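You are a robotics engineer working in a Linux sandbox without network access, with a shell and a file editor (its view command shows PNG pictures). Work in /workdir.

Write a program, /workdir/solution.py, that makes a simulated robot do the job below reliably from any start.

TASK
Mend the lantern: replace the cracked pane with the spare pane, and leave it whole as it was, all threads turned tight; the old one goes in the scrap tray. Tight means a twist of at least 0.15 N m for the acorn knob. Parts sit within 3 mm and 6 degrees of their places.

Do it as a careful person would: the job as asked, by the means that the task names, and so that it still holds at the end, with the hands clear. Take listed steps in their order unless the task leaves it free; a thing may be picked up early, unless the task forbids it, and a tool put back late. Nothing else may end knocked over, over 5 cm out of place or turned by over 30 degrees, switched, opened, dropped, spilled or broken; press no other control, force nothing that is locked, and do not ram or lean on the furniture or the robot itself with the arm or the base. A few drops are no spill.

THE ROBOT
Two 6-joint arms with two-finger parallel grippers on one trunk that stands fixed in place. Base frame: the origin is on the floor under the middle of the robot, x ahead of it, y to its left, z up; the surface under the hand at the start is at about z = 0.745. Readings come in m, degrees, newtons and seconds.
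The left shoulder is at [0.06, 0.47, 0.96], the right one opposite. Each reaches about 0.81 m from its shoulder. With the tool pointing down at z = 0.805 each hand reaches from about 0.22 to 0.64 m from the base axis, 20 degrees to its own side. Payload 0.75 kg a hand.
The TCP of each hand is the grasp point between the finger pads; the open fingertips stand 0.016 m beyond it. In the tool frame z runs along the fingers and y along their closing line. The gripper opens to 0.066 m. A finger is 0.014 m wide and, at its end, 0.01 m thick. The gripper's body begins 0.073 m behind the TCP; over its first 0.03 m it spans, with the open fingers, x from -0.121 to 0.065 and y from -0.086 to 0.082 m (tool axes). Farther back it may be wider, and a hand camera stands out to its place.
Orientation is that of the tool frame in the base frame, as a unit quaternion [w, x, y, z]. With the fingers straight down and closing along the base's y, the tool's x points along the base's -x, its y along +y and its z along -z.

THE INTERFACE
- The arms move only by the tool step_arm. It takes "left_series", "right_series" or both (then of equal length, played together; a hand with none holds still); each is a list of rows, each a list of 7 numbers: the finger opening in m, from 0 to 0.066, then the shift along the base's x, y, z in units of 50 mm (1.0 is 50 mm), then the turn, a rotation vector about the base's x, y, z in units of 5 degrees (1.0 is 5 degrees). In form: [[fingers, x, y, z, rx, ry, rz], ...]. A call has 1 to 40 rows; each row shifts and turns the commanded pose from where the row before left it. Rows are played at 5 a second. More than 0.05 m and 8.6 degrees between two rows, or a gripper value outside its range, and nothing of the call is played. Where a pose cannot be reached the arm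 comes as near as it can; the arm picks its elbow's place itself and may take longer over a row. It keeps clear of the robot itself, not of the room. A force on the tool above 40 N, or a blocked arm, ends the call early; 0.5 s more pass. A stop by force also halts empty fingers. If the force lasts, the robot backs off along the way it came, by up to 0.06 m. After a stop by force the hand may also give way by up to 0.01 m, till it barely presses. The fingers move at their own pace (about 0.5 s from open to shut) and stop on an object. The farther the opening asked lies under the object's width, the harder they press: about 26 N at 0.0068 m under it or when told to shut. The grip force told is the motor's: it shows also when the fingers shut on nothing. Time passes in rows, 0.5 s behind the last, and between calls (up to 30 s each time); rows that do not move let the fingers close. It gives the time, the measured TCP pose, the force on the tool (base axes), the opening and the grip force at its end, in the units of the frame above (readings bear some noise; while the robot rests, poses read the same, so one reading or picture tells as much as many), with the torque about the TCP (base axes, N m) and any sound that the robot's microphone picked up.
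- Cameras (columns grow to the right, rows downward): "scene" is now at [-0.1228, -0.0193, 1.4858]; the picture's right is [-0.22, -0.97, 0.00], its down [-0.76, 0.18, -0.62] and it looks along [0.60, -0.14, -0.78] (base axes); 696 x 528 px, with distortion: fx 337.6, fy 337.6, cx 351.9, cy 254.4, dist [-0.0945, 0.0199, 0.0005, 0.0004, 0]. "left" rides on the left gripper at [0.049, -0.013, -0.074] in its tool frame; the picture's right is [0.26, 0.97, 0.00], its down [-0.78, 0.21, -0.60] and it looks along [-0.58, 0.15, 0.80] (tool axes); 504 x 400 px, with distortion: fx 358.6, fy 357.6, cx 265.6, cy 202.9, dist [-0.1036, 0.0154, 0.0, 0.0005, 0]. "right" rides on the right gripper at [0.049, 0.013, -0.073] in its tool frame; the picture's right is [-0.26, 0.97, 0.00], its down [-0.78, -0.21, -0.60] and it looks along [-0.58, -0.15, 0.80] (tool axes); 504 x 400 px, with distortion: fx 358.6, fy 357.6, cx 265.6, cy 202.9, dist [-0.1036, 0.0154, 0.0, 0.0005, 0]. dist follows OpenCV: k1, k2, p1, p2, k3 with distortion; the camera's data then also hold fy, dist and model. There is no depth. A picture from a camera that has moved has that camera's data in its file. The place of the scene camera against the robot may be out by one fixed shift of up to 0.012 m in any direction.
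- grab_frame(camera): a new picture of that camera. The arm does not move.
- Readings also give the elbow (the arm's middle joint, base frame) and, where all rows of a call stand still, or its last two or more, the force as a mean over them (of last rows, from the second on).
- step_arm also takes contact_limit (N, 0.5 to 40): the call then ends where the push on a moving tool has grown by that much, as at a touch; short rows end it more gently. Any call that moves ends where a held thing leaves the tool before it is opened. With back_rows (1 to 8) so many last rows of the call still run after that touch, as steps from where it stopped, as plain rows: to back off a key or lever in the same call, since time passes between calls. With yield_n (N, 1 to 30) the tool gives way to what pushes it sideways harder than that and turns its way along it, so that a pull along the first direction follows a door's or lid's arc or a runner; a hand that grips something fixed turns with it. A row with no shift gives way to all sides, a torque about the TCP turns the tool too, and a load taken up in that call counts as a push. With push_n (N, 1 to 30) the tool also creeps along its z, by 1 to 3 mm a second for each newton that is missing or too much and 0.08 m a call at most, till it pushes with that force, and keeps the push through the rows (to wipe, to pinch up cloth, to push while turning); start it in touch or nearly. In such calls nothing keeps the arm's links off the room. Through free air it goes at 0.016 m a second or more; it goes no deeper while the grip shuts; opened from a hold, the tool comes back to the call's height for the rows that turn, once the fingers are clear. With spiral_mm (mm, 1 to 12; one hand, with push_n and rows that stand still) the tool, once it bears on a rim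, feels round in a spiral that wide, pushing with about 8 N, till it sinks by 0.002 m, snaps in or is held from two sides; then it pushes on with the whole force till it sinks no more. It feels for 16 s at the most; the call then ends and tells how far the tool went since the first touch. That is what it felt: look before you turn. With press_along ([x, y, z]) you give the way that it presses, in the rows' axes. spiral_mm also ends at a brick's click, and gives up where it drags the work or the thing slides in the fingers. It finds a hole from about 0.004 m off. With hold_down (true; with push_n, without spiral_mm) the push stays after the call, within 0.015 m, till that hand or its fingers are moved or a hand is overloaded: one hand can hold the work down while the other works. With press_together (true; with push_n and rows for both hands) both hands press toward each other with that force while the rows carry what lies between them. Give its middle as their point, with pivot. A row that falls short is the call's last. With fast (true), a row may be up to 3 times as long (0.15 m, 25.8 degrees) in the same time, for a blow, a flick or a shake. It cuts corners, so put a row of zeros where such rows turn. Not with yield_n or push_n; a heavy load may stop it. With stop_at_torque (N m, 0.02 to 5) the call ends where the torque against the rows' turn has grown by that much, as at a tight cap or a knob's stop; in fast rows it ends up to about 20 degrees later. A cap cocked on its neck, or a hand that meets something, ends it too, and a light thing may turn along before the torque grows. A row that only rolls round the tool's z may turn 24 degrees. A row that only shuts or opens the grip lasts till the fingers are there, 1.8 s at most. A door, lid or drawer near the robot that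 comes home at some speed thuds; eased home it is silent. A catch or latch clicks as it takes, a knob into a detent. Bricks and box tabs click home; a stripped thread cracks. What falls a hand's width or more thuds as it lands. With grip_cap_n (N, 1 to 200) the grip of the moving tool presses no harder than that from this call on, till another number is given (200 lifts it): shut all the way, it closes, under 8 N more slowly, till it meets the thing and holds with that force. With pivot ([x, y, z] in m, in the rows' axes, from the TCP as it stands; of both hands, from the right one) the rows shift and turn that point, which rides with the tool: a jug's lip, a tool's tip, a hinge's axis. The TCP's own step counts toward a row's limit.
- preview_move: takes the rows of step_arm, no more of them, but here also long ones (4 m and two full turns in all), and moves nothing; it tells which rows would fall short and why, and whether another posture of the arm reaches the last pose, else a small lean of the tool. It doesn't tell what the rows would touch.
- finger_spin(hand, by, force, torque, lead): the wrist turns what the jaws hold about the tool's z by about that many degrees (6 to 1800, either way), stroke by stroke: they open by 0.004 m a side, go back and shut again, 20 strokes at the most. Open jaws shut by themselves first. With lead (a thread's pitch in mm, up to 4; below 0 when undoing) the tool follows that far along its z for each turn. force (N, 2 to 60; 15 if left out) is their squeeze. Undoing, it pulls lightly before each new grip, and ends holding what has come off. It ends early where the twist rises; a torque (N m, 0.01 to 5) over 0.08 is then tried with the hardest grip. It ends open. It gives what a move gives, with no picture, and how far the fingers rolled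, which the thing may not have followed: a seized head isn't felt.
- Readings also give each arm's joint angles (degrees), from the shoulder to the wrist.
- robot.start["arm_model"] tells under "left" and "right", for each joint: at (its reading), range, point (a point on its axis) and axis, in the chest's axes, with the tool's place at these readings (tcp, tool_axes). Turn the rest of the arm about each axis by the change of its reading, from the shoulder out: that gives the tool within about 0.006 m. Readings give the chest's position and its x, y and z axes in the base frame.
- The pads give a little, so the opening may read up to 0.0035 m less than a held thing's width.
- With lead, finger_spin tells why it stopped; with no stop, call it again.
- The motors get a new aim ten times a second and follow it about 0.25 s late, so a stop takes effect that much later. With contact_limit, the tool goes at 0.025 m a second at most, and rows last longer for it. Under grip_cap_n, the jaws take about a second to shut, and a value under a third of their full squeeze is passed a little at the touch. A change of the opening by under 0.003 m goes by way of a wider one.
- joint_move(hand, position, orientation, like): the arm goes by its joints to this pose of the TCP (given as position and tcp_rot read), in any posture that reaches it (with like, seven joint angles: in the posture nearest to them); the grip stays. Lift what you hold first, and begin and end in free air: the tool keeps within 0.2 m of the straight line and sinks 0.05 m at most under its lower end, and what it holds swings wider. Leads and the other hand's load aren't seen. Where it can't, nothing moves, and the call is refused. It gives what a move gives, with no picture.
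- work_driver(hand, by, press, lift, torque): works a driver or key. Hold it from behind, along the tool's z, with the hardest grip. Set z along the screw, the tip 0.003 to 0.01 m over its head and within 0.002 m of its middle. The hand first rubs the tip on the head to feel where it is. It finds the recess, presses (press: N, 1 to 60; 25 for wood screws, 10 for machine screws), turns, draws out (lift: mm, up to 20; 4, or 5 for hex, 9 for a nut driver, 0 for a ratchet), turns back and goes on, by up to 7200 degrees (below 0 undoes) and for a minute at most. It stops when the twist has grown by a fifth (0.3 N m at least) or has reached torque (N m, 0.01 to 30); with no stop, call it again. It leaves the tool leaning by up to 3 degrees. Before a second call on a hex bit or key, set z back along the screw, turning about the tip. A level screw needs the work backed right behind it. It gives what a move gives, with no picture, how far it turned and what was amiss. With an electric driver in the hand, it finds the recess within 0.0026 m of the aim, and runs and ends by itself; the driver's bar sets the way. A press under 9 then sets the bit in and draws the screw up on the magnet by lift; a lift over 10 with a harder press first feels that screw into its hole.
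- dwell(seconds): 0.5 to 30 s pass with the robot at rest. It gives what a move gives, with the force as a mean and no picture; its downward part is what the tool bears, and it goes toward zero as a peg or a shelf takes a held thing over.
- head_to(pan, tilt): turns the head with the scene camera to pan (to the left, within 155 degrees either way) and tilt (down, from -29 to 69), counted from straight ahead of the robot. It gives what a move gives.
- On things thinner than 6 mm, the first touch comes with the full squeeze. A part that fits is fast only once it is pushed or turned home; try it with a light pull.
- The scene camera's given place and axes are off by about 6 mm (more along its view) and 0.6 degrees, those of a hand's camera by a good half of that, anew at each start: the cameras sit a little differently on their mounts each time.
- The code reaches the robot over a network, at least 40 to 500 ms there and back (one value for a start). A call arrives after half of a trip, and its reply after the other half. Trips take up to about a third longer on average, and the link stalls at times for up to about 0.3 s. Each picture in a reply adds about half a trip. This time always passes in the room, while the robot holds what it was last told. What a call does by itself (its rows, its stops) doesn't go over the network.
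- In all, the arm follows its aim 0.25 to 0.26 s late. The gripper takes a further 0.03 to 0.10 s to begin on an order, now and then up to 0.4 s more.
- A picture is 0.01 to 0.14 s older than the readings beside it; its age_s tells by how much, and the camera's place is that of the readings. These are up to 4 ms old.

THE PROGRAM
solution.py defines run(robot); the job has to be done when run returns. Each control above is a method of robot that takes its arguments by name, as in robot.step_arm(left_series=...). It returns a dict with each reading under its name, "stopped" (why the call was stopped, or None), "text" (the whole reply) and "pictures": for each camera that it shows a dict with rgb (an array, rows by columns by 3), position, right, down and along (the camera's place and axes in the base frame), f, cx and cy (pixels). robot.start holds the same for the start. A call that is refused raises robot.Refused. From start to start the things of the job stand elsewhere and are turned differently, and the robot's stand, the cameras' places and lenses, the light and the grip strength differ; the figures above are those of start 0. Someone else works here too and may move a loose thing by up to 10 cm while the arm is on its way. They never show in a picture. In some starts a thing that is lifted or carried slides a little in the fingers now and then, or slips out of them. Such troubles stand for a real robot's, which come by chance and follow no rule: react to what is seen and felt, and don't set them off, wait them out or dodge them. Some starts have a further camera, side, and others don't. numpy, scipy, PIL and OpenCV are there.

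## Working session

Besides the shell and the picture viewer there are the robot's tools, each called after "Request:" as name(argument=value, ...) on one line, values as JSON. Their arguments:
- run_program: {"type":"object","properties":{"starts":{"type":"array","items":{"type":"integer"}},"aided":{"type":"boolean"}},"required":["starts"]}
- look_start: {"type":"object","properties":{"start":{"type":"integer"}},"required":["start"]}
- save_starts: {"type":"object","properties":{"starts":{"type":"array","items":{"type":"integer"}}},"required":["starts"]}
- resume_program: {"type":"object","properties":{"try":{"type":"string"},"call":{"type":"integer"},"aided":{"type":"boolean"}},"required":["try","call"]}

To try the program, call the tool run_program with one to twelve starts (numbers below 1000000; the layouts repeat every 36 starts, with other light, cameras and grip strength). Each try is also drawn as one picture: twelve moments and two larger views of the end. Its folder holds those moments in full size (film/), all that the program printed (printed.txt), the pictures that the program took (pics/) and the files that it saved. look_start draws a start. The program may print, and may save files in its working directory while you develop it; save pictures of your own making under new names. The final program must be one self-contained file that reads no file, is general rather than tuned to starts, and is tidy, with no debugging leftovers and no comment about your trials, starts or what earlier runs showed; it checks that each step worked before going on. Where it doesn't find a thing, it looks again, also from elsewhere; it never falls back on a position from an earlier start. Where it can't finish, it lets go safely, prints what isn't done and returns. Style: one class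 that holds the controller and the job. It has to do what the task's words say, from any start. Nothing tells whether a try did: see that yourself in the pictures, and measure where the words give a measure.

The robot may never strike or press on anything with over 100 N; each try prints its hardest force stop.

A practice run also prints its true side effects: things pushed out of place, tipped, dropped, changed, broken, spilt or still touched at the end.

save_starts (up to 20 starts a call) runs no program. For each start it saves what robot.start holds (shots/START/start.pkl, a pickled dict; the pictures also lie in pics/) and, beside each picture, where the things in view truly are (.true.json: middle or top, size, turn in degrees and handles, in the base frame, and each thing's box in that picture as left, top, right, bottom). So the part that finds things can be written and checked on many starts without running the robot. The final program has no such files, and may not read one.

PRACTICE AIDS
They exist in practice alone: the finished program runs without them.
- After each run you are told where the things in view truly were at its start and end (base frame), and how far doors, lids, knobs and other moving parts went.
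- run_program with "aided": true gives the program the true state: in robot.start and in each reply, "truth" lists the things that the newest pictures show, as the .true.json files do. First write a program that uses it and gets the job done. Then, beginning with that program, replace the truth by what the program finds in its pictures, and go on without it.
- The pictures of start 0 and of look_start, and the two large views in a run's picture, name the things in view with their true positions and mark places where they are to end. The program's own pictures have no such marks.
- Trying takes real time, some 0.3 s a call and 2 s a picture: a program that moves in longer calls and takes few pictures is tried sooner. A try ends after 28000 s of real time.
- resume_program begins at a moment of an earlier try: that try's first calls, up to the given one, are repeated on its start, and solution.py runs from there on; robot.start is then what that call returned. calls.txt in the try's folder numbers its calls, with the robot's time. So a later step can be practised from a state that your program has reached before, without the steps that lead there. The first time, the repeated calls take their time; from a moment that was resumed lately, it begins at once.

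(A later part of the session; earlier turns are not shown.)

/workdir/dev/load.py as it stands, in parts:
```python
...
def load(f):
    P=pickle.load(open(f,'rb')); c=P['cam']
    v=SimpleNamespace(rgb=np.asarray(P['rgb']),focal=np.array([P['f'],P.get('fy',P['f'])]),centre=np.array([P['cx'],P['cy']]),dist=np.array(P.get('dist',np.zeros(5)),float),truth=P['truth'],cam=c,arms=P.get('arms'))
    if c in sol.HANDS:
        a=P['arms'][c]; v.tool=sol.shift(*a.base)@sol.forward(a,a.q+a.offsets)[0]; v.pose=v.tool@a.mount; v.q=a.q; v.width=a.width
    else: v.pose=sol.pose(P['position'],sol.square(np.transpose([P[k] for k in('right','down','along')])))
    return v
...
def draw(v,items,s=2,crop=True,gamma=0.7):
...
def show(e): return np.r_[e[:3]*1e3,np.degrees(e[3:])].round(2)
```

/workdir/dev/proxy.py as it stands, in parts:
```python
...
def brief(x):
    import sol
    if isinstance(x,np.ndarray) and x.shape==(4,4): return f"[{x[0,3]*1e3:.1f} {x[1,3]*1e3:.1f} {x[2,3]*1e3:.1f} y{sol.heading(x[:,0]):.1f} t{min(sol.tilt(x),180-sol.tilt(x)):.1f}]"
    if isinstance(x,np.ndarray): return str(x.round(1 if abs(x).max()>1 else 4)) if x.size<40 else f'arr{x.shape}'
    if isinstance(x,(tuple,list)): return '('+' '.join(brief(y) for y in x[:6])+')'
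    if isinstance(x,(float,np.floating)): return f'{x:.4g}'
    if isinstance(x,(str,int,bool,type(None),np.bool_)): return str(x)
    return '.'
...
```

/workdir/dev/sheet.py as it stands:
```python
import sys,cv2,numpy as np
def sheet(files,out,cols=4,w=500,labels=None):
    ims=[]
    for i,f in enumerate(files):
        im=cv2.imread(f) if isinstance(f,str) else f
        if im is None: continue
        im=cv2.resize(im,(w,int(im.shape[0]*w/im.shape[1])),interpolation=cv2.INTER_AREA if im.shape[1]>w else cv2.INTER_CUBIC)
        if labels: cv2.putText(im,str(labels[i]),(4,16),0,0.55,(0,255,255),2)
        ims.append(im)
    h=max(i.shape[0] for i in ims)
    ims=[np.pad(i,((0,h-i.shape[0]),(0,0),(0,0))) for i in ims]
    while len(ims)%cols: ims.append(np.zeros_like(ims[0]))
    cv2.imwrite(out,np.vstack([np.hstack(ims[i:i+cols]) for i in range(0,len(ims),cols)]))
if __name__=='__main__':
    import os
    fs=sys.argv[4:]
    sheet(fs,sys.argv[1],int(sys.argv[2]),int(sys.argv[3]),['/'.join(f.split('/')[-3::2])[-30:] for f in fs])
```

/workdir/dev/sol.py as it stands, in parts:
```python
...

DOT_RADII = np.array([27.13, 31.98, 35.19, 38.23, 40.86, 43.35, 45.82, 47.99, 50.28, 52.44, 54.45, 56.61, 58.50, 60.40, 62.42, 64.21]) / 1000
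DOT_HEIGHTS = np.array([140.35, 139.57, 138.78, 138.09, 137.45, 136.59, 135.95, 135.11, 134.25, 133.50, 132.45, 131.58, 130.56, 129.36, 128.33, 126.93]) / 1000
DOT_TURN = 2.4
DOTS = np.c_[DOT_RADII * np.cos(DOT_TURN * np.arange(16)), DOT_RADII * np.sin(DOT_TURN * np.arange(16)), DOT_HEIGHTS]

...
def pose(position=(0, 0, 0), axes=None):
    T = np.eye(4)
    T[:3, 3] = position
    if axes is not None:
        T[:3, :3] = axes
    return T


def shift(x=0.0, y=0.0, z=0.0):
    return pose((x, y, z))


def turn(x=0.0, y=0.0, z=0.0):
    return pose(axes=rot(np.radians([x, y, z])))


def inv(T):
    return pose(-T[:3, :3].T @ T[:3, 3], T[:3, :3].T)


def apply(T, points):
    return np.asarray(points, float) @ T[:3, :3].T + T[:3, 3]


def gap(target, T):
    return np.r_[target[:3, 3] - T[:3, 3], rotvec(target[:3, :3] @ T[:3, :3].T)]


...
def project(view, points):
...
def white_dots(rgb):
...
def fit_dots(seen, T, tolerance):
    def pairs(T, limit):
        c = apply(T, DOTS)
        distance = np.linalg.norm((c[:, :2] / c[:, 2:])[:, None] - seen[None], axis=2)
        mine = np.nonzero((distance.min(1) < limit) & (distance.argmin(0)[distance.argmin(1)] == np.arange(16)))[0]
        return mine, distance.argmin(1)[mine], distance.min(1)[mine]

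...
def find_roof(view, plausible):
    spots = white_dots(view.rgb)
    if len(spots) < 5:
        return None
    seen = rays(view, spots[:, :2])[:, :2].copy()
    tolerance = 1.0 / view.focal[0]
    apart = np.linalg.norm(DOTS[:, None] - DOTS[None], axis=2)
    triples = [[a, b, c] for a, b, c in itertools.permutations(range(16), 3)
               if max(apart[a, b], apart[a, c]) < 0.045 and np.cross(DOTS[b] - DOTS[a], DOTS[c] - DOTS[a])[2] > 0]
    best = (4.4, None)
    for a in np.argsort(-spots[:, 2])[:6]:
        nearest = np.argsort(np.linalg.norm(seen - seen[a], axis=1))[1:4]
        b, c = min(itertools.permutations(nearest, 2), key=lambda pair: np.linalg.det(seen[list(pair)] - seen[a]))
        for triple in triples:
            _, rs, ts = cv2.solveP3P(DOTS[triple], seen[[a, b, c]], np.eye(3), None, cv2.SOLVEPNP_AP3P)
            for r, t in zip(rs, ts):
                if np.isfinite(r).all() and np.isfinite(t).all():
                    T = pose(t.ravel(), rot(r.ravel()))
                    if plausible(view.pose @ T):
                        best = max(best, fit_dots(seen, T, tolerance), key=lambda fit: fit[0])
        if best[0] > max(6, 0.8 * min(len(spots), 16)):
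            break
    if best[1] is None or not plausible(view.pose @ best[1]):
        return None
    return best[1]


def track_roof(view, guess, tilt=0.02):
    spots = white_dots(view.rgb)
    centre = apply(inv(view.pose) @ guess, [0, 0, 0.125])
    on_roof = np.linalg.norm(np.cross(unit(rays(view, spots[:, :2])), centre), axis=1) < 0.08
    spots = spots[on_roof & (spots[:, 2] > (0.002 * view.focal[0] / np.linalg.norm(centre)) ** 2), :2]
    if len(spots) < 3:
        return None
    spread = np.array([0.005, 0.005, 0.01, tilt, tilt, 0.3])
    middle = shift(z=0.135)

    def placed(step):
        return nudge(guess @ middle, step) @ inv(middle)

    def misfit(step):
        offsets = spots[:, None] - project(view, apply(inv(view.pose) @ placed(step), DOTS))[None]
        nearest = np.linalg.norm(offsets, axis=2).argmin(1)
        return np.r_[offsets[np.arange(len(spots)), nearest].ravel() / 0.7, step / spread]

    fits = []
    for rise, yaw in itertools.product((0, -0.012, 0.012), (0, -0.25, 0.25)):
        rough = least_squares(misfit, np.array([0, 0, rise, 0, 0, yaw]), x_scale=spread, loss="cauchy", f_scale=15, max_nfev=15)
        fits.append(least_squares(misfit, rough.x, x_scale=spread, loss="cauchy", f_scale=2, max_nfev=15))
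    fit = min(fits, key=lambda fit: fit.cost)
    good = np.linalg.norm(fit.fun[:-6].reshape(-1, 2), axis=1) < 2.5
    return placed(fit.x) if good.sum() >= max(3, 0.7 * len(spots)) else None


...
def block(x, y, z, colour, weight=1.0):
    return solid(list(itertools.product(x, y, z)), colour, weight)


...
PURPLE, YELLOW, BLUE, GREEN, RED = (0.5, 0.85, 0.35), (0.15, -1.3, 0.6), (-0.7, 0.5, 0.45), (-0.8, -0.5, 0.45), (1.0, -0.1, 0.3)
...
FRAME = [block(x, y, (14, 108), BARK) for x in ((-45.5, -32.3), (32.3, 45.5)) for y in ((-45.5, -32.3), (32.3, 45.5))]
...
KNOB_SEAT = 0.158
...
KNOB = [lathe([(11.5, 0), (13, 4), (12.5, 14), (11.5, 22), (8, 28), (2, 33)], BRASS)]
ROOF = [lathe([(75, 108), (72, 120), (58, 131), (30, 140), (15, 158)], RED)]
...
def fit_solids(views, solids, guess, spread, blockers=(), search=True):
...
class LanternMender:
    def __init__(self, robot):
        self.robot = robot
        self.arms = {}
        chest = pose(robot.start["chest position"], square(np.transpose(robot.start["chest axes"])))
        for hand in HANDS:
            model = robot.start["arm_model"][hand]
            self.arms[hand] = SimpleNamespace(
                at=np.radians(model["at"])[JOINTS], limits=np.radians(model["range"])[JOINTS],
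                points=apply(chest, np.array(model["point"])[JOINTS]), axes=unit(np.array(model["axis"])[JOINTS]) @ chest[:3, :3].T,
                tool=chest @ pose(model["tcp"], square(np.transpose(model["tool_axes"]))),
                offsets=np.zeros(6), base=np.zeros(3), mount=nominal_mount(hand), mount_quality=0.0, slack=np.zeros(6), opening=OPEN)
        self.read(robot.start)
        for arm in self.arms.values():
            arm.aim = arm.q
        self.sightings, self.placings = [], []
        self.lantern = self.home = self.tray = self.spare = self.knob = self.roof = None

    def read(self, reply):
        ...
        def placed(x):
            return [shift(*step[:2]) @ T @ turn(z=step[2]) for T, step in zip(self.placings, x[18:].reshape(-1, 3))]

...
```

```bash
cd /workdir; ls runs/035_start25/*.png; python3 dev/sheet.py dev/a.png 3 1500 runs/035_start25/c5*_left.png runs/035_start25/c6*_left.png
```

```text
runs/035_start25/c587_left.png
runs/035_start25/c615_left.png
runs/035_start25/c638_left.png
runs/035_start25/film.png
```

View /workdir/dev/a.png

```text
read_image /workdir/dev/a.png failed: ret.returncode=1, ret.stderr=b'convert: the picture is 4500x1190 pixels; each side may be at most 4096\n'
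```

```bash
cd /workdir; python3 dev/sheet.py dev/a.png 3 504 runs/035_start25/c5*_left.png runs/035_start25/c6*_left.png
```

```text
(no output)
```

View /workdir/dev/a.png

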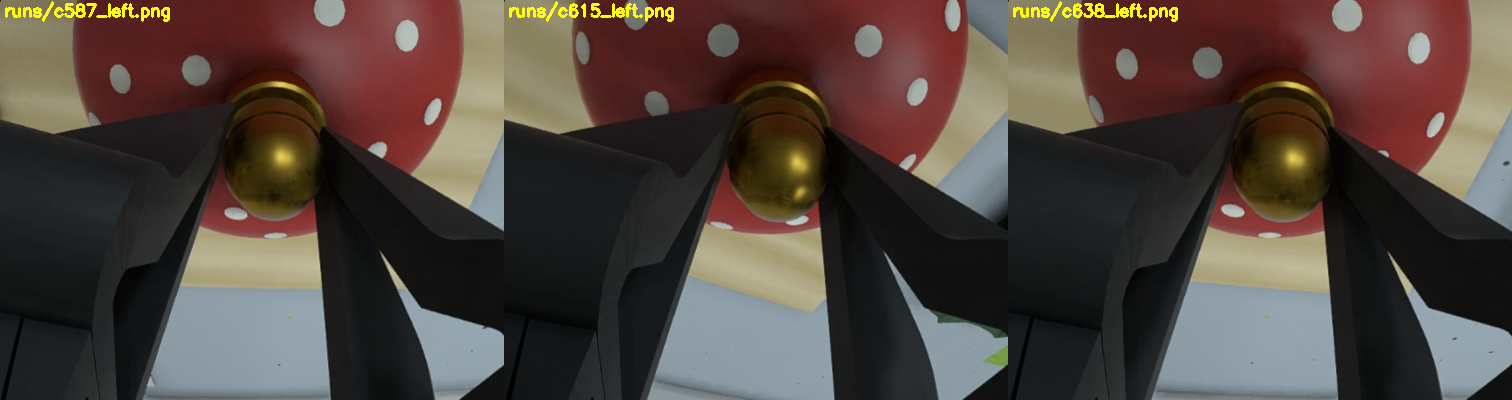

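```bash
cd /workdir; cat dev/load.py | head -60; cat > dev/t26.py <<'EOF'
import sys; sys.path.insert(0,'/workdir/dev')
from load import *
from proxy import brief
import sol
n,d=pickle.load(open('/workdir/runs/034_start25/state_tight.pkl','rb'))
for c in (587,615,638):
    v=load('/workdir/runs/035_start25',c) 
    print(white_dots(v.rgb).round(1))
    print(brief(track_roof(v,d['lantern'])))
EOF
python3 dev/t26.py
```

```text
import pickle,glob,numpy as np
from types import SimpleNamespace
import sol
np.set_printoptions(precision=4,suppress=True,linewidth=200)
def load(f):
    P=pickle.load(open(f,'rb')); c=P['cam']
    v=SimpleNamespace(rgb=np.asarray(P['rgb']),focal=np.array([P['f'],P.get('fy',P['f'])]),centre=np.array([P['cx'],P['cy']]),dist=np.array(P.get('dist',np.zeros(5)),float),truth=P['truth'],cam=c,arms=P.get('arms'))
    if c in sol.HANDS:
        a=P['arms'][c]; v.tool=sol.shift(*a.base)@sol.forward(a,a.q+a.offsets)[0]; v.pose=v.tool@a.mount; v.q=a.q; v.width=a.width
    else: v.pose=sol.pose(P['position'],sol.square(np.transpose([P[k] for k in('right','down','along')])))
    return v
def shot(s,c):
    import json,os
    st=pickle.load(open(f'/workdir/shots/{s}/start.pkl','rb'))
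    if c not in st['pictures']: return None
    P=st['pictures'][c]
    return SimpleNamespace(rgb=np.asarray(P['rgb']),focal=np.array([P['f'],P.get('fy',P['f'])]),centre=np.array([P['cx'],P['cy']]),dist=np.array(P.get('dist',np.zeros(5)),float),pose=sol.pose(P['position'],sol.square(np.transpose([P[k] for k in('right','down','along')]))),cam=c)
import cv2
def ortho(v,T,x0,x1,y0,y1,s,gamma=0.6,grid=5):
    X,Y=np.meshgrid(np.arange(x0,x1,1/s),np.arange(y1,y0,-1/s)); P=np.c_[X.ravel(),Y.ravel(),0*X.ravel()]/1000
    px=sol.project(v,sol.apply(sol.inv(v.pose)@T,P)).reshape(*X.shape,2).astype(np.float32)
    im=cv2.remap(np.ascontiguousarray(v.rgb[...,::-1]),px,None,cv2.INTER_CUBIC); im=(255*(im/255.)**gamma).astype(np.uint8)
    if grid:
        for x in np.arange(np.ceil(x0/grid)*grid,x1,grid):
            for y in np.arange(np.ceil(y0/grid)*grid,y1,grid): cv2.circle(im,(int(round((x-x0)*s)),int(round((y1-y)*s))),1,(0,255,255),-1)
    return im
def draw(v,items,s=2,crop=True,gamma=0.7):
    im=cv2.resize((255*(v.rgb[...,::-1]/255.)**gamma).astype(np.uint8),None,fx=s,fy=s,interpolation=cv2.INTER_CUBIC); allp=[]
    for k,(solids,T) in enumerate(items):
        f=sol.silhouette(v,solids,T,items[:k]+items[k+1:])
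        if not len(f): continue
        px=(sol.project(v,sol.apply(sol.inv(v.pose)@T,f[:,:3]))+0.5)*s-0.5; allp.append(px)
        for p in px: cv2.circle(im,tuple(np.rint(p*8).astype(int)),6,[(0,255,255),(255,255,0),(0,0,255)][k%3],-1,cv2.LINE_AA,3)
    if crop and allp:
        p=np.vstack(allp); c=(p.min(0)+p.max(0))/2; h=max(p.max(0)-p.min(0))/2+15
        im=cv2.getRectSubPix(im,(int(2*h),int(2*h)),tuple(map(float,c)))
    return im
def show(e): return np.r_[e[:3]*1e3,np.degrees(e[3:])].round(2)Traceback (most recent call last):
  File "/workdir/dev/t26.py", line 7, in <module>
    v=load('/workdir/runs/035_start25',c)
TypeError: load() takes 1 positional argument but 2 were given
```

```bash
cd /workdir; cat > dev/t26.py <<'EOF'
import sys; sys.path.insert(0,'/workdir/dev')
from load import *
from sol import *
from proxy import brief
n,d=pickle.load(open('/workdir/runs/034_start25/state_tight.pkl','rb'))
for c in (587,615,638):
    v=load(f'/workdir/runs/035_start25/c{c}_left.pkl') 
    print(white_dots(v.rgb).round(1).tolist())
    px=project(v,apply(inv(v.pose)@d['lantern'],DOTS)); print(px.round(0).tolist())
    print(brief(track_roof(v,d['lantern'])))
EOF
python3 dev/t26.py
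```

```text
[[195.8, 70.0, 674.2], [119.7, 78.3, 456.7], [432.5, 111.3, 284.5], [406.4, 35.2, 557.6]]
[[196.0, 65.0], [292.0, 189.0], [332.0, 5.0], [167.0, 144.0], [376.0, 150.0], [208.0, -29.0], [235.0, 211.0], [409.0, 32.0], [119.0, 73.0], [343.0, 205.0], [301.0, -89.0], [161.0, 190.0], [434.0, 109.0], [126.0, -40.0], [274.0, 233.0], [414.0, -62.0]]
[322.3 -6.8 753.8 y-121.9 t0.1]
[[218.7, 39.9, 802.0], [364.2, 40.5, 678.8], [413.0, 91.4, 417.7], [77.9, 47.5, 337.3]]
[[221.0, 34.0], [252.0, 189.0], [366.0, 42.0], [150.0, 97.0], [340.0, 183.0], [274.0, -47.0], [186.0, 188.0], [412.0, 95.0], [133.0, 3.0], [287.0, 219.0], [379.0, -53.0], [117.0, 139.0], [398.0, 166.0], [196.0, -105.0], [211.0, 223.0], [450.0, 20.0]]
[397.7 -31.6 818.7 y-112.1 t39.1]
[[410.6, 47.8, 522.4], [199.1, 62.5, 718.2], [118.4, 63.7, 509.4], [427.2, 124.5, 259.7], [224.3, 210.4, 217.1]]
[[195.0, 57.0], [279.0, 191.0], [337.0, 13.0], [156.0, 135.0], [365.0, 160.0], [216.0, -36.0], [218.0, 208.0], [408.0, 48.0], [114.0, 57.0], [326.0, 211.0], [316.0, -84.0], [144.0, 180.0], [423.0, 125.0], [132.0, -58.0], [255.0, 233.0], [422.0, -43.0]]
[321.7 -5.0 753.9 y-121.1 t0.1]
```

```bash
cd /workdir; cat > dev/t27.py <<'EOF'
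import sys; sys.path.insert(0,'/workdir/dev')
from load import *
from sol import *
from proxy import brief
n,d=pickle.load(open('/workdir/runs/026_start25/state_studied.pkl','rb'))
ims=[]
for view,roof,pl in d['sightings'][:12:2]:
    im=cv2.resize(view.rgb[...,::-1],None,fx=2,fy=2,interpolation=cv2.INTER_CUBIC)
    k=np.arange(22); R=np.r_[DOT_RADII,[0.066,0.0677,0.0694,0.071,0.0725,0.074]]; H=np.r_[DOT_HEIGHTS,[0.1255,0.124,0.122,0.120,0.118,0.115]]
    px=project(view,apply(roof,np.c_[R*np.cos(2.4*k),R*np.sin(2.4*k),H]))*2+0.5
    for i,p in enumerate(px):
        cv2.circle(im,tuple(p.astype(int)),2,(255,0,0),-1)
        if i>15: cv2.putText(im,str(i),tuple(p.astype(int)+4),0,0.5,(0,255,0),1)
    c=px.mean(0); ims.append(cv2.getRectSubPix(im,(520,520),tuple(map(float,c))))
cv2.imwrite('/workdir/dev/a.png',np.vstack([np.hstack(ims[:3]),np.hstack(ims[3:6])]))
EOF
python3 dev/t27.py
```

```text
(no output)
```

View /workdir/dev/a.png

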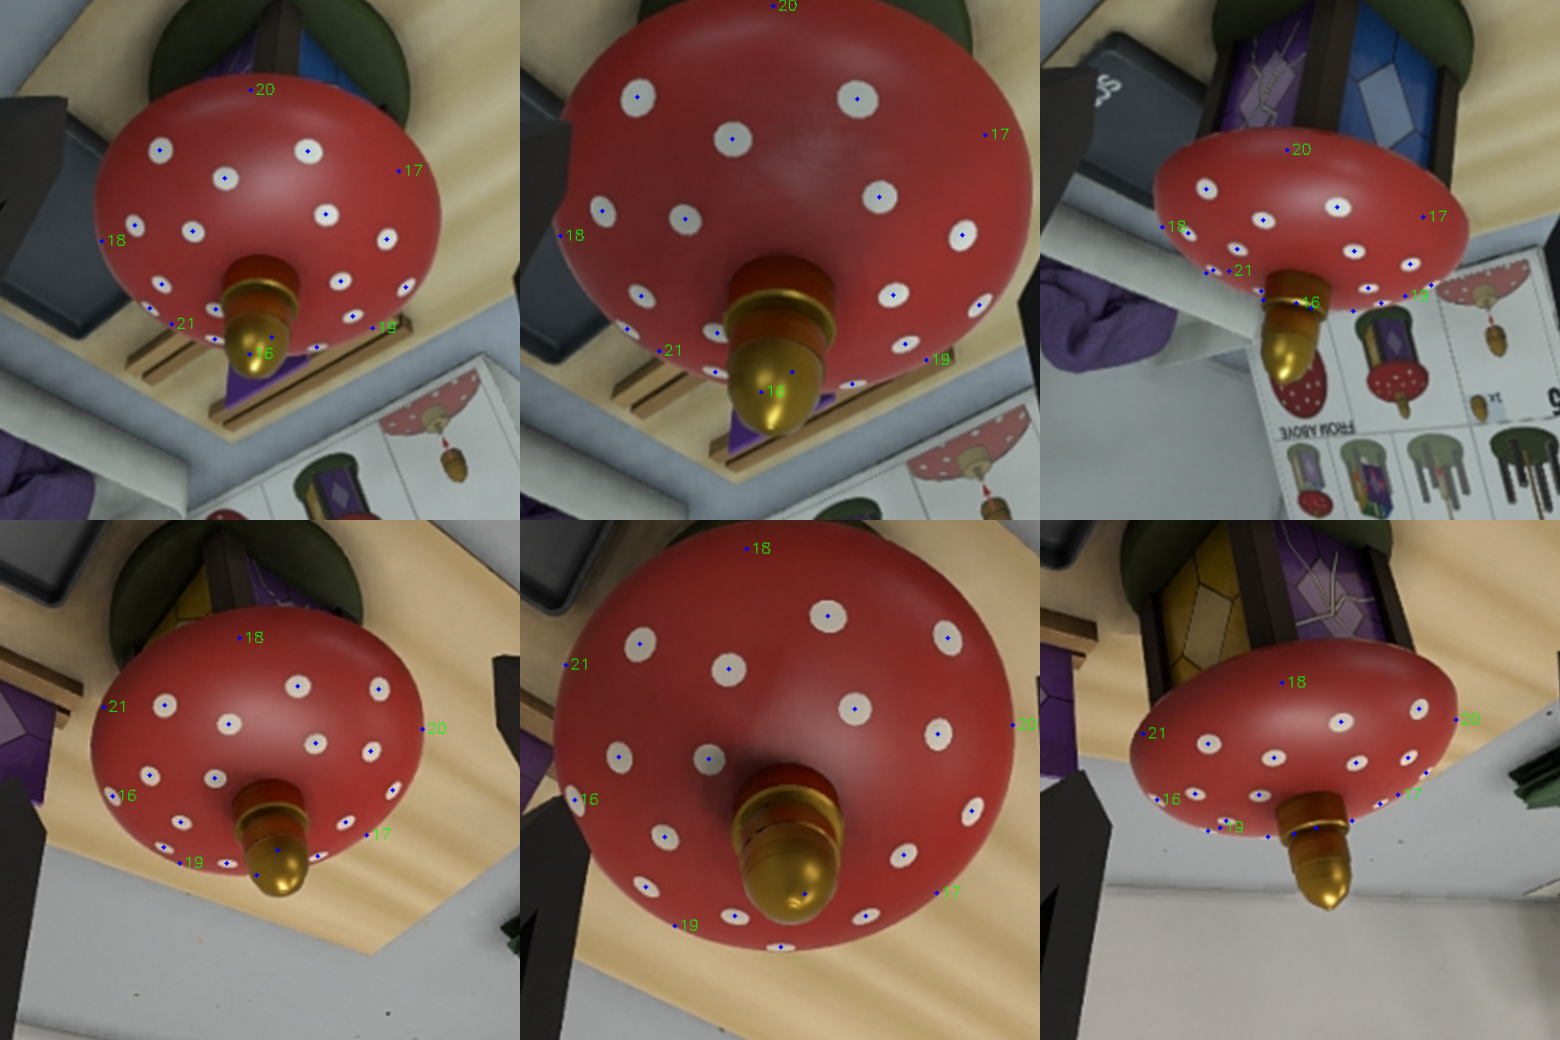

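```bash
cd /workdir; cat > dev/t28.py <<'EOF'
import sys; sys.path.insert(0,'/workdir/dev')
from load import *
from sol import *
import glob
obs=[]
g=np.array([0.066*np.cos(38.4),0.066*np.sin(38.4),0.1255])
for f in glob.glob('/workdir/runs/02[0-6]*/state_studied.pkl')+glob.glob('/workdir/runs/01*/state_survey.pkl'):
    try: n,d=pickle.load(open(f,'rb'))
    except Exception as e: continue
    for view,roof,pl in d.get('sightings',[]):
        s=white_dots(view.rgb); p=project(view,apply(roof,g)); e=np.linalg.norm(s[:,:2]-p,axis=1)
        if e.min()<4: obs.append((view,roof,s[e.argmin(),:2]))
print(len(obs))
f=least_squares(lambda x:np.concatenate([project(v,apply(r,[x[0]*np.cos(38.4),x[0]*np.sin(38.4),x[1]]))[0]-p for v,r,p in obs]),[0.066,0.1255],x_scale=1e-3,loss='cauchy',f_scale=0.5)
print(f.x*1e3,np.abs(f.fun).mean())
EOF
python3 dev/t28.py
```

```text
22
[ 66.1068 125.6007] 0.050480471697028406
```

```bash
cd /workdir; python3 - <<'EOF'
s=open('dev/sol.py').read()
s=s.replace("62.42, 64.21])","62.42, 64.21, 66.11])").replace("128.33, 126.93])","128.33, 126.93, 125.60])")
s=s.replace("""DOT_TURN = 2.4
DOTS = np.c_[DOT_RADII * np.cos(DOT_TURN * np.arange(16)), DOT_RADII * np.sin(DOT_TURN * np.arange(16)), DOT_HEIGHTS]""","""DOT_ANGLES = 2.4 * np.arange(len(DOT_RADII))
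DOTS = np.c_[DOT_RADII * np.cos(DOT_ANGLES), DOT_RADII * np.sin(DOT_ANGLES), DOT_HEIGHTS]""")
s=s.replace("== np.arange(16)))[0]","== np.arange(len(DOTS))))[0]").replace("permutations(range(16), 3)","permutations(range(len(DOTS)), 3)").replace("min(len(spots), 16)","min(len(spots), len(DOTS))")
s=s.replace("""    fits = []
    for rise, yaw in""","""    fits = [least_squares(misfit, np.zeros(6), x_scale=spread, loss="cauchy", f_scale=3, max_nfev=15)]
    for rise, yaw in""")
s=s.replace("""    return placed(fit.x) if good.sum() >= max(3, 0.7 * len(spots)) else None""","""    return placed(fit.x) if good.sum() >= max(3, 0.7 * len(spots)) and abs(fit.x / spread).max() < 6 else None""")
open('dev/sol.py','w').write(s)
EOF
python3 dev/t26.py | grep "^\[[0-9]"
```

```text
[322.3 -6.8 753.8 y-121.9 t0.1]
[321.2 -5.7 753.8 y-119.9 t0.3]
[321.7 -5.0 753.9 y-121.1 t0.1]
```

Request:
resume_program(try="034_start25", call=585, aided=true)

```text
start 25: the program crashed; ended at 1149 s after 191 calls; force stops 0; side effects: lantern knob is still touched; picture: runs/036_start25/film.png
truly, at the start (base frame, m): lantern frame middle [0.358, -0.122, 0.838], turned -94.0 degrees; spare pane middle [0.448, -0.224, 0.8], turned -92.0 degrees; green pane middle [0.397, -0.124, 0.814], turned 86.0 degrees; blue pane middle [0.361, -0.083, 0.814], turned 176.0 degrees; toadstool roof middle [0.358, -0.122, 0.887], turned -94.0 degrees; acorn knob middle [0.358, -0.122, 0.928], turned -94.0 degrees; cracked pane middle [0.319, -0.119, 0.814], turned -94.0 degrees; scrap tray top [0.324, -0.285, 0.758], turned -92.0 degrees; lantern project board middle [0.415, -0.108, 0.756], turned -92.0 degrees; scrap tray middle [0.324, -0.285, 0.763], turned -92.0 degrees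; purple t-shirt middle [0.431, -0.588, 0.783]; laundry tray middle [0.427, -0.58, 0.772], turned -90.0 degrees; folded green t-shirt middle [0.407, 0.355, 0.776], turned -89.0 degrees
truly, at the end (base frame, m): lantern frame middle [0.336, -0.001, 0.838], turned -173.0 degrees; blue pane middle [0.375, 0.004, 0.814], turned 97.0 degrees; toadstool roof middle [0.336, -0.001, 0.887], turned -172.0 degrees; acorn knob middle [0.336, -0.001, 0.928], turned 35.0 degrees; cracked pane middle [0.308, -0.299, 0.759], turned 164.0 degrees; scrap tray top [0.324, -0.285, 0.758], turned -92.0 degrees; lantern project board middle [0.415, -0.108, 0.756], turned -92.0 degrees; scrap tray middle [0.324, -0.285, 0.763], turned -92.0 degrees; folded green t-shirt middle [0.407, 0.355, 0.776], turned -89.0 degrees; folded green t-shirt middle [0.417, 0.359, 0.755], turned -91.0 degrees
Traceback (most recent call last):
  File "solution.py", line 20, in run
    wind(-2,40,1.5); note('tight')
                     ~~~~^^^^^^^^^
  File "solution.py", line 6, in note
    z=j.follow_lantern(); print(s,'L',brief(j.lantern),'z %.1f'%(z*1e3)); r.tell('frame','knob','roof')
  File "/workdir/dev/sol.py", line 882, in follow_lantern
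    raise Setback("the lantern is not under the hand")
sol.Setback: the lantern is not under the hand
```

```bash
cd /workdir; dev/tr "" 1200 | grep -v "grip_cap" | head -80
```

```text
#586 939.3 L dwellseconds=0.5 p=323.6 -14.8 933.8 F=-0 2 0 Tz=-0.02 w=23.7 gf=19 
start L [322.6 -6.9 754.0 y-121.9 t0.0] z -0.2
   TRUE lantern frame [328, -10, 838] y-123.0 t0 | toadstool roof [328, -9, 887] y-122.0 t0 | acorn knob [328, -10, 928] y100.0 t0
W 44.4/44.6/0.10 45.4/45.4/0.21 46.4/46.6/0.24 47.4/46.8/0.23 48.4/48.5/0.17 49.4/49.3/0.27 50.4/49.8/0.25 51.4/51.0/0.29 52.4/52.1/0.27 53.4/53.2/0.24 54.4/54.3/0.25 55.4/55.3/0.19 56.4/56.2/0.20 57.4/57.5/0.22 58.4/58.8/0.21 59.4/59.8/0.12 60.4/60.6/0.18 61.4/62.1/0.14 62.4/63.1/0.12 63.4/64.1/0.10 64.4/65.2/0.11 65.4/66.1/0.11 66.4/67.1/0.11 67.4/68.1/0.10 68.4/69.5/0.07 F [-3.   4.4  2.1]
undone L [321.5 -6.0 754.0 y-119.2 t0.0] z -0.4
   TRUE lantern frame [327, -9, 838] y-120.0 t0 | toadstool roof [327, -8, 887] y-119.0 t0 | acorn knob [327, -9, 928] y123.0 t0
W 67.4/69.5/-0.05 66.4/68.9/-0.08 65.4/67.9/-0.07 64.4/66.7/-0.11 63.4/65.8/-0.08 62.4/65.0/-0.11 61.4/63.9/-0.11 60.4/63.1/-0.13 59.4/61.9/-0.15 58.4/61.1/-0.15 57.4/60.1/-0.16 56.4/59.2/-0.15 55.4/58.2/-0.18 54.4/57.2/-0.19 53.4/56.1/-0.17 52.4/55.3/-0.23 51.4/54.5/-0.21 50.4/53.3/-0.26 F [ 2.9 -7.   7.4]
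tight L [322.3 -5.9 754.0 y-120.0 t0.0] z -0.4
   TRUE lantern frame [328, -8, 838] y-121.0 t0 | toadstool roof [328, -8, 887] y-120.0 t0 | acorn knob [328, -8, 928] y108.0 t0
W 51.4/53.0/0.02 52.4/53.0/0.10 53.4/53.4/0.19 54.4/54.5/0.19 55.4/55.8/0.18 56.4/56.4/0.16 57.4/57.7/0.16 58.4/58.7/0.17 59.4/59.6/0.16 60.4/60.7/0.09 61.4/61.9/0.12 62.4/62.9/0.12 63.4/64.2/0.13 64.4/65.0/0.12 65.4/66.4/0.07 66.4/67.6/0.08 67.4/68.3/0.06 68.4/69.1/0.07 69.4/70.3/0.04 70.4/71.2/0.07 71.4/72.4/0.05 72.4/73.8/0.02 73.4/74.9/0.02 74.4/75.5/0.02 75.4/76.5/0.07 F [ 4.1 -8.3  8.1]
undone L [322.3 -6.1 754.0 y-119.6 t0.0] z -0.3
   TRUE lantern frame [328, -9, 838] y-120.0 t0 | toadstool roof [328, -8, 887] y-119.0 t0 | acorn knob [328, -9, 928] y131.0 t0
W 74.4/76.4/-0.01 73.4/75.7/-0.07 72.4/74.5/-0.04 71.4/73.5/-0.06 70.4/72.9/-0.07 69.4/71.7/-0.04 68.4/70.8/-0.08 67.4/69.5/-0.08 66.4/68.8/-0.08 65.4/67.7/-0.09 64.4/66.8/-0.05 63.4/65.8/-0.14 62.4/64.8/-0.13 61.4/64.0/-0.15 60.4/62.8/-0.11 59.4/61.9/-0.11 58.4/61.1/-0.14 57.4/59.8/-0.19 56.4/59.1/-0.17 55.4/57.9/-0.17 54.4/57.2/-0.22 53.4/56.2/-0.19 52.4/55.3/-0.18 51.4/54.6/-0.24 50.4/53.4/-0.22 49.4/52.7/-0.29 48.4/51.5/-0.24 47.4/50.6/-0.27 46.4/49.7/-0.29 45.4/48.8/-0.23 44.4/48.0/-0.30 43.4/46.0/-0.17 42.4/45.7/-0.25 41.4/45.1/-0.29 40.4/44.1/-0.34 39.4/43.1/-0.35 38.4/42.3/-0.35 37.4/41.0/-0.35 36.4/40.4/-0.38 35.4/39.4/-0.37 34.4/37.7/-0.33 33.4/36.1/-0.21 32.4/35.6/-0.31 31.4/34.9/-0.38 30.4/34.1/-0.35 29.4/32.9/-0.24 28.4/32.3/-0.37 27.4/31.6/-0.45 F [ 1.5 -2.9  4.7]
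tight L [325.1 -3.3 754.0 y-126.2 t0.0] z -0.0
   TRUE lantern frame [331, -6, 838] y-127.0 t0 | toadstool roof [331, -6, 887] y-126.0 t0 | acorn knob [331, -6, 928] y89.0 t0
W 28.4/31.1/-0.24 29.4/31.0/-0.01 30.4/31.0/0.10 31.4/31.7/0.15 32.4/32.3/0.19 33.4/33.1/0.24 34.4/34.2/0.19 35.4/34.7/0.28 36.4/35.5/0.34 37.4/36.2/0.29 38.4/37.3/0.35 39.4/38.5/0.35 40.4/39.3/0.33 41.4/40.8/0.30 42.4/41.5/0.32 43.4/42.9/0.33 44.4/43.8/0.32 45.4/44.8/0.28 46.4/45.7/0.29 47.4/47.0/0.27 48.4/48.0/0.20 49.4/49.3/0.22 50.4/50.1/0.24 51.4/51.6/0.26 52.4/52.5/0.21 F [ 2.9 -2.9  4.7]
undone L [323.2 -3.8 754.0 y-124.0 t0.0] z -0.0
   TRUE lantern frame [329, -6, 838] y-124.0 t0 | toadstool roof [329, -6, 887] y-124.0 t0 | acorn knob [329, -7, 928] y106.0 t0
W 50.4/52.8/-0.11 48.4/51.3/-0.23 46.4/49.3/-0.17 44.4/47.5/-0.26 42.4/45.7/-0.24 40.4/43.5/-0.24 38.4/41.9/-0.27 36.4/39.9/-0.28 34.4/37.5/-0.27 32.4/36.0/-0.37 30.4/34.3/-0.34 28.4/32.5/-0.43 26.4/29.7/-0.24 24.4/28.4/-0.43 22.4/25.6/-0.30 20.4/24.7/-0.47 18.4/23.0/-0.47 16.4/20.0/-0.40 14.4/18.9/-0.49 12.4/14.7/-0.16 10.4/13.1/-0.31 8.4/11.7/-0.31 6.4/9.5/-0.36 4.4/7.4/-0.29 2.4/5.1/-0.23 0.4/3.9/-0.43 -1.6/0.9/-0.22 -3.6/-0.6/-0.36 -5.6/-2.7/-0.32 -7.6/-5.3/-0.19 -9.6/-7.2/-0.20 -11.6/-8.6/-0.32 -13.6/-10.8/-0.32 -15.6/-13.0/-0.23 -17.6/-14.8/-0.25 -19.6/-16.9/-0.28 -21.6/-19.0/-0.26 -23.6/-20.8/-0.20 -25.6/-21.8/-0.46 -27.6/-24.6/-0.30 F [ 1.6 -0.6  1.4]
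```

```bash
cd /workdir; grep -h "R .*gf=[23][0-9]" runs/026_start25/trace.txt runs/022_start0/trace.txt runs/033_start25/trace.txt | grep -o "w=[-0-9.]* gf=[0-9]*" | sort | uniq -c | sort -k1nr | head -30; grep -h -o "w=-\?0\.[0-9]* gf=[0-9]*" runs/*/trace.txt | sort | uniq -c | head; cat runs/*/trace.txt | grep "^#" | grep -o "gf=[0-9]* .*" | cut -d' ' -f2- | sed 's/[0-9.]\+/N/g' | cut -c1-150 | sort | uniq -c | sort -k1nr | head -20; python3 - <<'EOF'
import pickle,numpy as np
s=pickle.load(open('/workdir/shots/0/start.pkl','rb')); print(s['arm_model']['left']['range'],s['arm_model']['right']['range']); print([k for k in s])
EOF
```

```text
     62 w=1.8 gf=33
     15 w=2.0 gf=33
      9 w=23.3 gf=33
      7 w=1.9 gf=33
      5 w=1.8 gf=32
      4 w=1.8 gf=34
      3 w=1.9 gf=34
      2 w=2.1 gf=33
      1 w=2.0 gf=32
      1 w=2.0 gf=34
      1 w=2.2 gf=33
      1 w=2.3 gf=34
      1 w=2.7 gf=33
      1 w=23.3 gf=32
      8 w=0.0 gf=0
      1 w=0.0 gf=19
      2 w=0.0 gf=20
      1 w=0.0 gf=21
      2 w=0.0 gf=22
      6 w=0.0 gf=24
     13 w=0.0001 gf=0
      1 w=0.0001 gf=24
      1 w=0.0003 gf=0
      1 w=0.0005 gf=0
   2397 
      1 right hand out of reach, approached as far as the arm can: row N (row N: joint N at its end (N is at the shoulder); short by N m and N degrees)
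      1 right hand out of reach, approached as far as the arm can: row N (row N: the arm can't take that pose from this posture; short by N m and N degrees)
      1 stopped in row N (left hand): the force on the tool passed its limit at N N (the readings are from after the stop); the commanded pose is now the meas
      1 stopped in row N (left hand): the torque grew by the amount asked; the commanded pose is now the measured one
[[-175.0, 175.0], [-104.0, 70.0], [0.0, 0.0], [2.0, 178.0], [-175.0, 175.0], [-105.0, 126.0], [-175.0, 175.0]] [[-175.0, 175.0], [-104.0, 70.0], [0.0, 0.0], [2.0, 178.0], [-175.0, 175.0], [-105.0, 126.0], [-175.0, 175.0]]
['stopped', 'text', 't', 'left_position', 'left_tcp_rot', 'left_ft_force', 'left_ft_torque', 'left_grip_width', 'left_grip_force', 'left_joint angles', 'left_elbow', 'right_position', 'right_tcp_rot', 'right_ft_force', 'right_ft_torque', 'right_grip_width', 'right_grip_force', 'right_joint angles', 'right_elbow', 'chest position', 'chest axes', 'head pan, tilt', 'pictures', 'arm_model']
```

```bash
cd /workdir; cp dev/sol.py dev/sol_v2.py; cat > dev/t29.py <<'EOF'
import sys; sys.path.insert(0,'/workdir/dev')
from load import *
from sol import *
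from proxy import brief
import glob
P=[block((-35, 35), (-40.4, -37.4), (14, 106), PURPLE, 0.2)]
ims=[]
for f in sorted(glob.glob('/workdir/runs/02[2-6]*/state_studied.pkl')+glob.glob('/workdir/runs/01[5-9]*/state_survey.pkl'))[-4:]:
    n,d=pickle.load(open(f,'rb')); print(f)
    for i,(view,roof,pl) in enumerate(d['sightings'][:12]):
        if i%6 not in(0,4): continue
        R=view.pose@roof
        F,q=fit_solids([view],FRAME+P,R@turn(z=3),[1,1,0.5,.3,.3,4],[(ROOF,R)])
        K,k=fit_solids([view],KNOB,R@shift(z=KNOB_SEAT+0.003),[.3,.3,4,.3,.3,.1])
        print(i,show(gap(F,R)),round(q,2),'knob',show(gap(K,R@shift(z=KNOB_SEAT)))[:3],round(k,2))
        if i%6==4: ims.append(cv2.resize(draw(view,[(FRAME+P,F),(KNOB,K),(ROOF,R)]),(480,480)))
cv2.imwrite('/workdir/dev/a.png',np.hstack(ims[-4:-1]))
EOF
python3 dev/t29.py
```

```text
/workdir/runs/023_start25/state_studied.pkl
0 [-1.88  1.77 -0.06 -0.02 -0.04 -0.59] 0.64 knob [-0.07  0.03 -2.28] 0.53
4 [-1.22  2.05 -0.21 -0.07 -0.09 -0.04] 0.81 knob [ 0.01  0.04 -2.2 ] 0.81
6 [-1.45 -1.94 -0.03  0.03 -0.05 -0.39] 0.61 knob [-0.03 -0.02 -1.57] 0.69
10 [-1.72 -1.57 -0.11  0.09 -0.11 -0.03] 0.7 knob [-0.02 -0.03 -2.16] 0.89
/workdir/runs/024_start25/state_studied.pkl
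0 [-1.75  1.75 -0.06 -0.02 -0.04 -0.54] 0.69 knob [-0.22 -0.08 -4.32] 0.5
4 [-1.35  2.29 -0.25 -0.09 -0.11 -0.02] 0.8 knob [ 0.02  0.05 -2.19] 0.8
6 [-1.64 -1.85 -0.03  0.05 -0.03 -0.31] 0.62 knob [-0.03 -0.02 -1.56] 0.7
10 [-1.51 -1.44 -0.09  0.07 -0.09 -0.09] 0.72 knob [-0.01 -0.04 -2.04] 0.79
/workdir/runs/026_start25/state_studied.pkl
0 [-1.74  1.69 -0.05 -0.01 -0.04 -0.52] 0.65 knob [-0.03  0.05 -1.86] 0.6
4 [-1.45  2.38 -0.26 -0.09 -0.14 -0.02] 0.82 knob [ 0.02  0.06 -2.12] 0.81
6 [-1.66 -2.   -0.05  0.01 -0.08 -0.25] 0.6 knob [-0.03 -0.02 -1.57] 0.7
10 [-1.65 -1.58 -0.13  0.07 -0.11 -0.08] 0.71 knob [-0.02 -0.03 -2.08] 0.8
```

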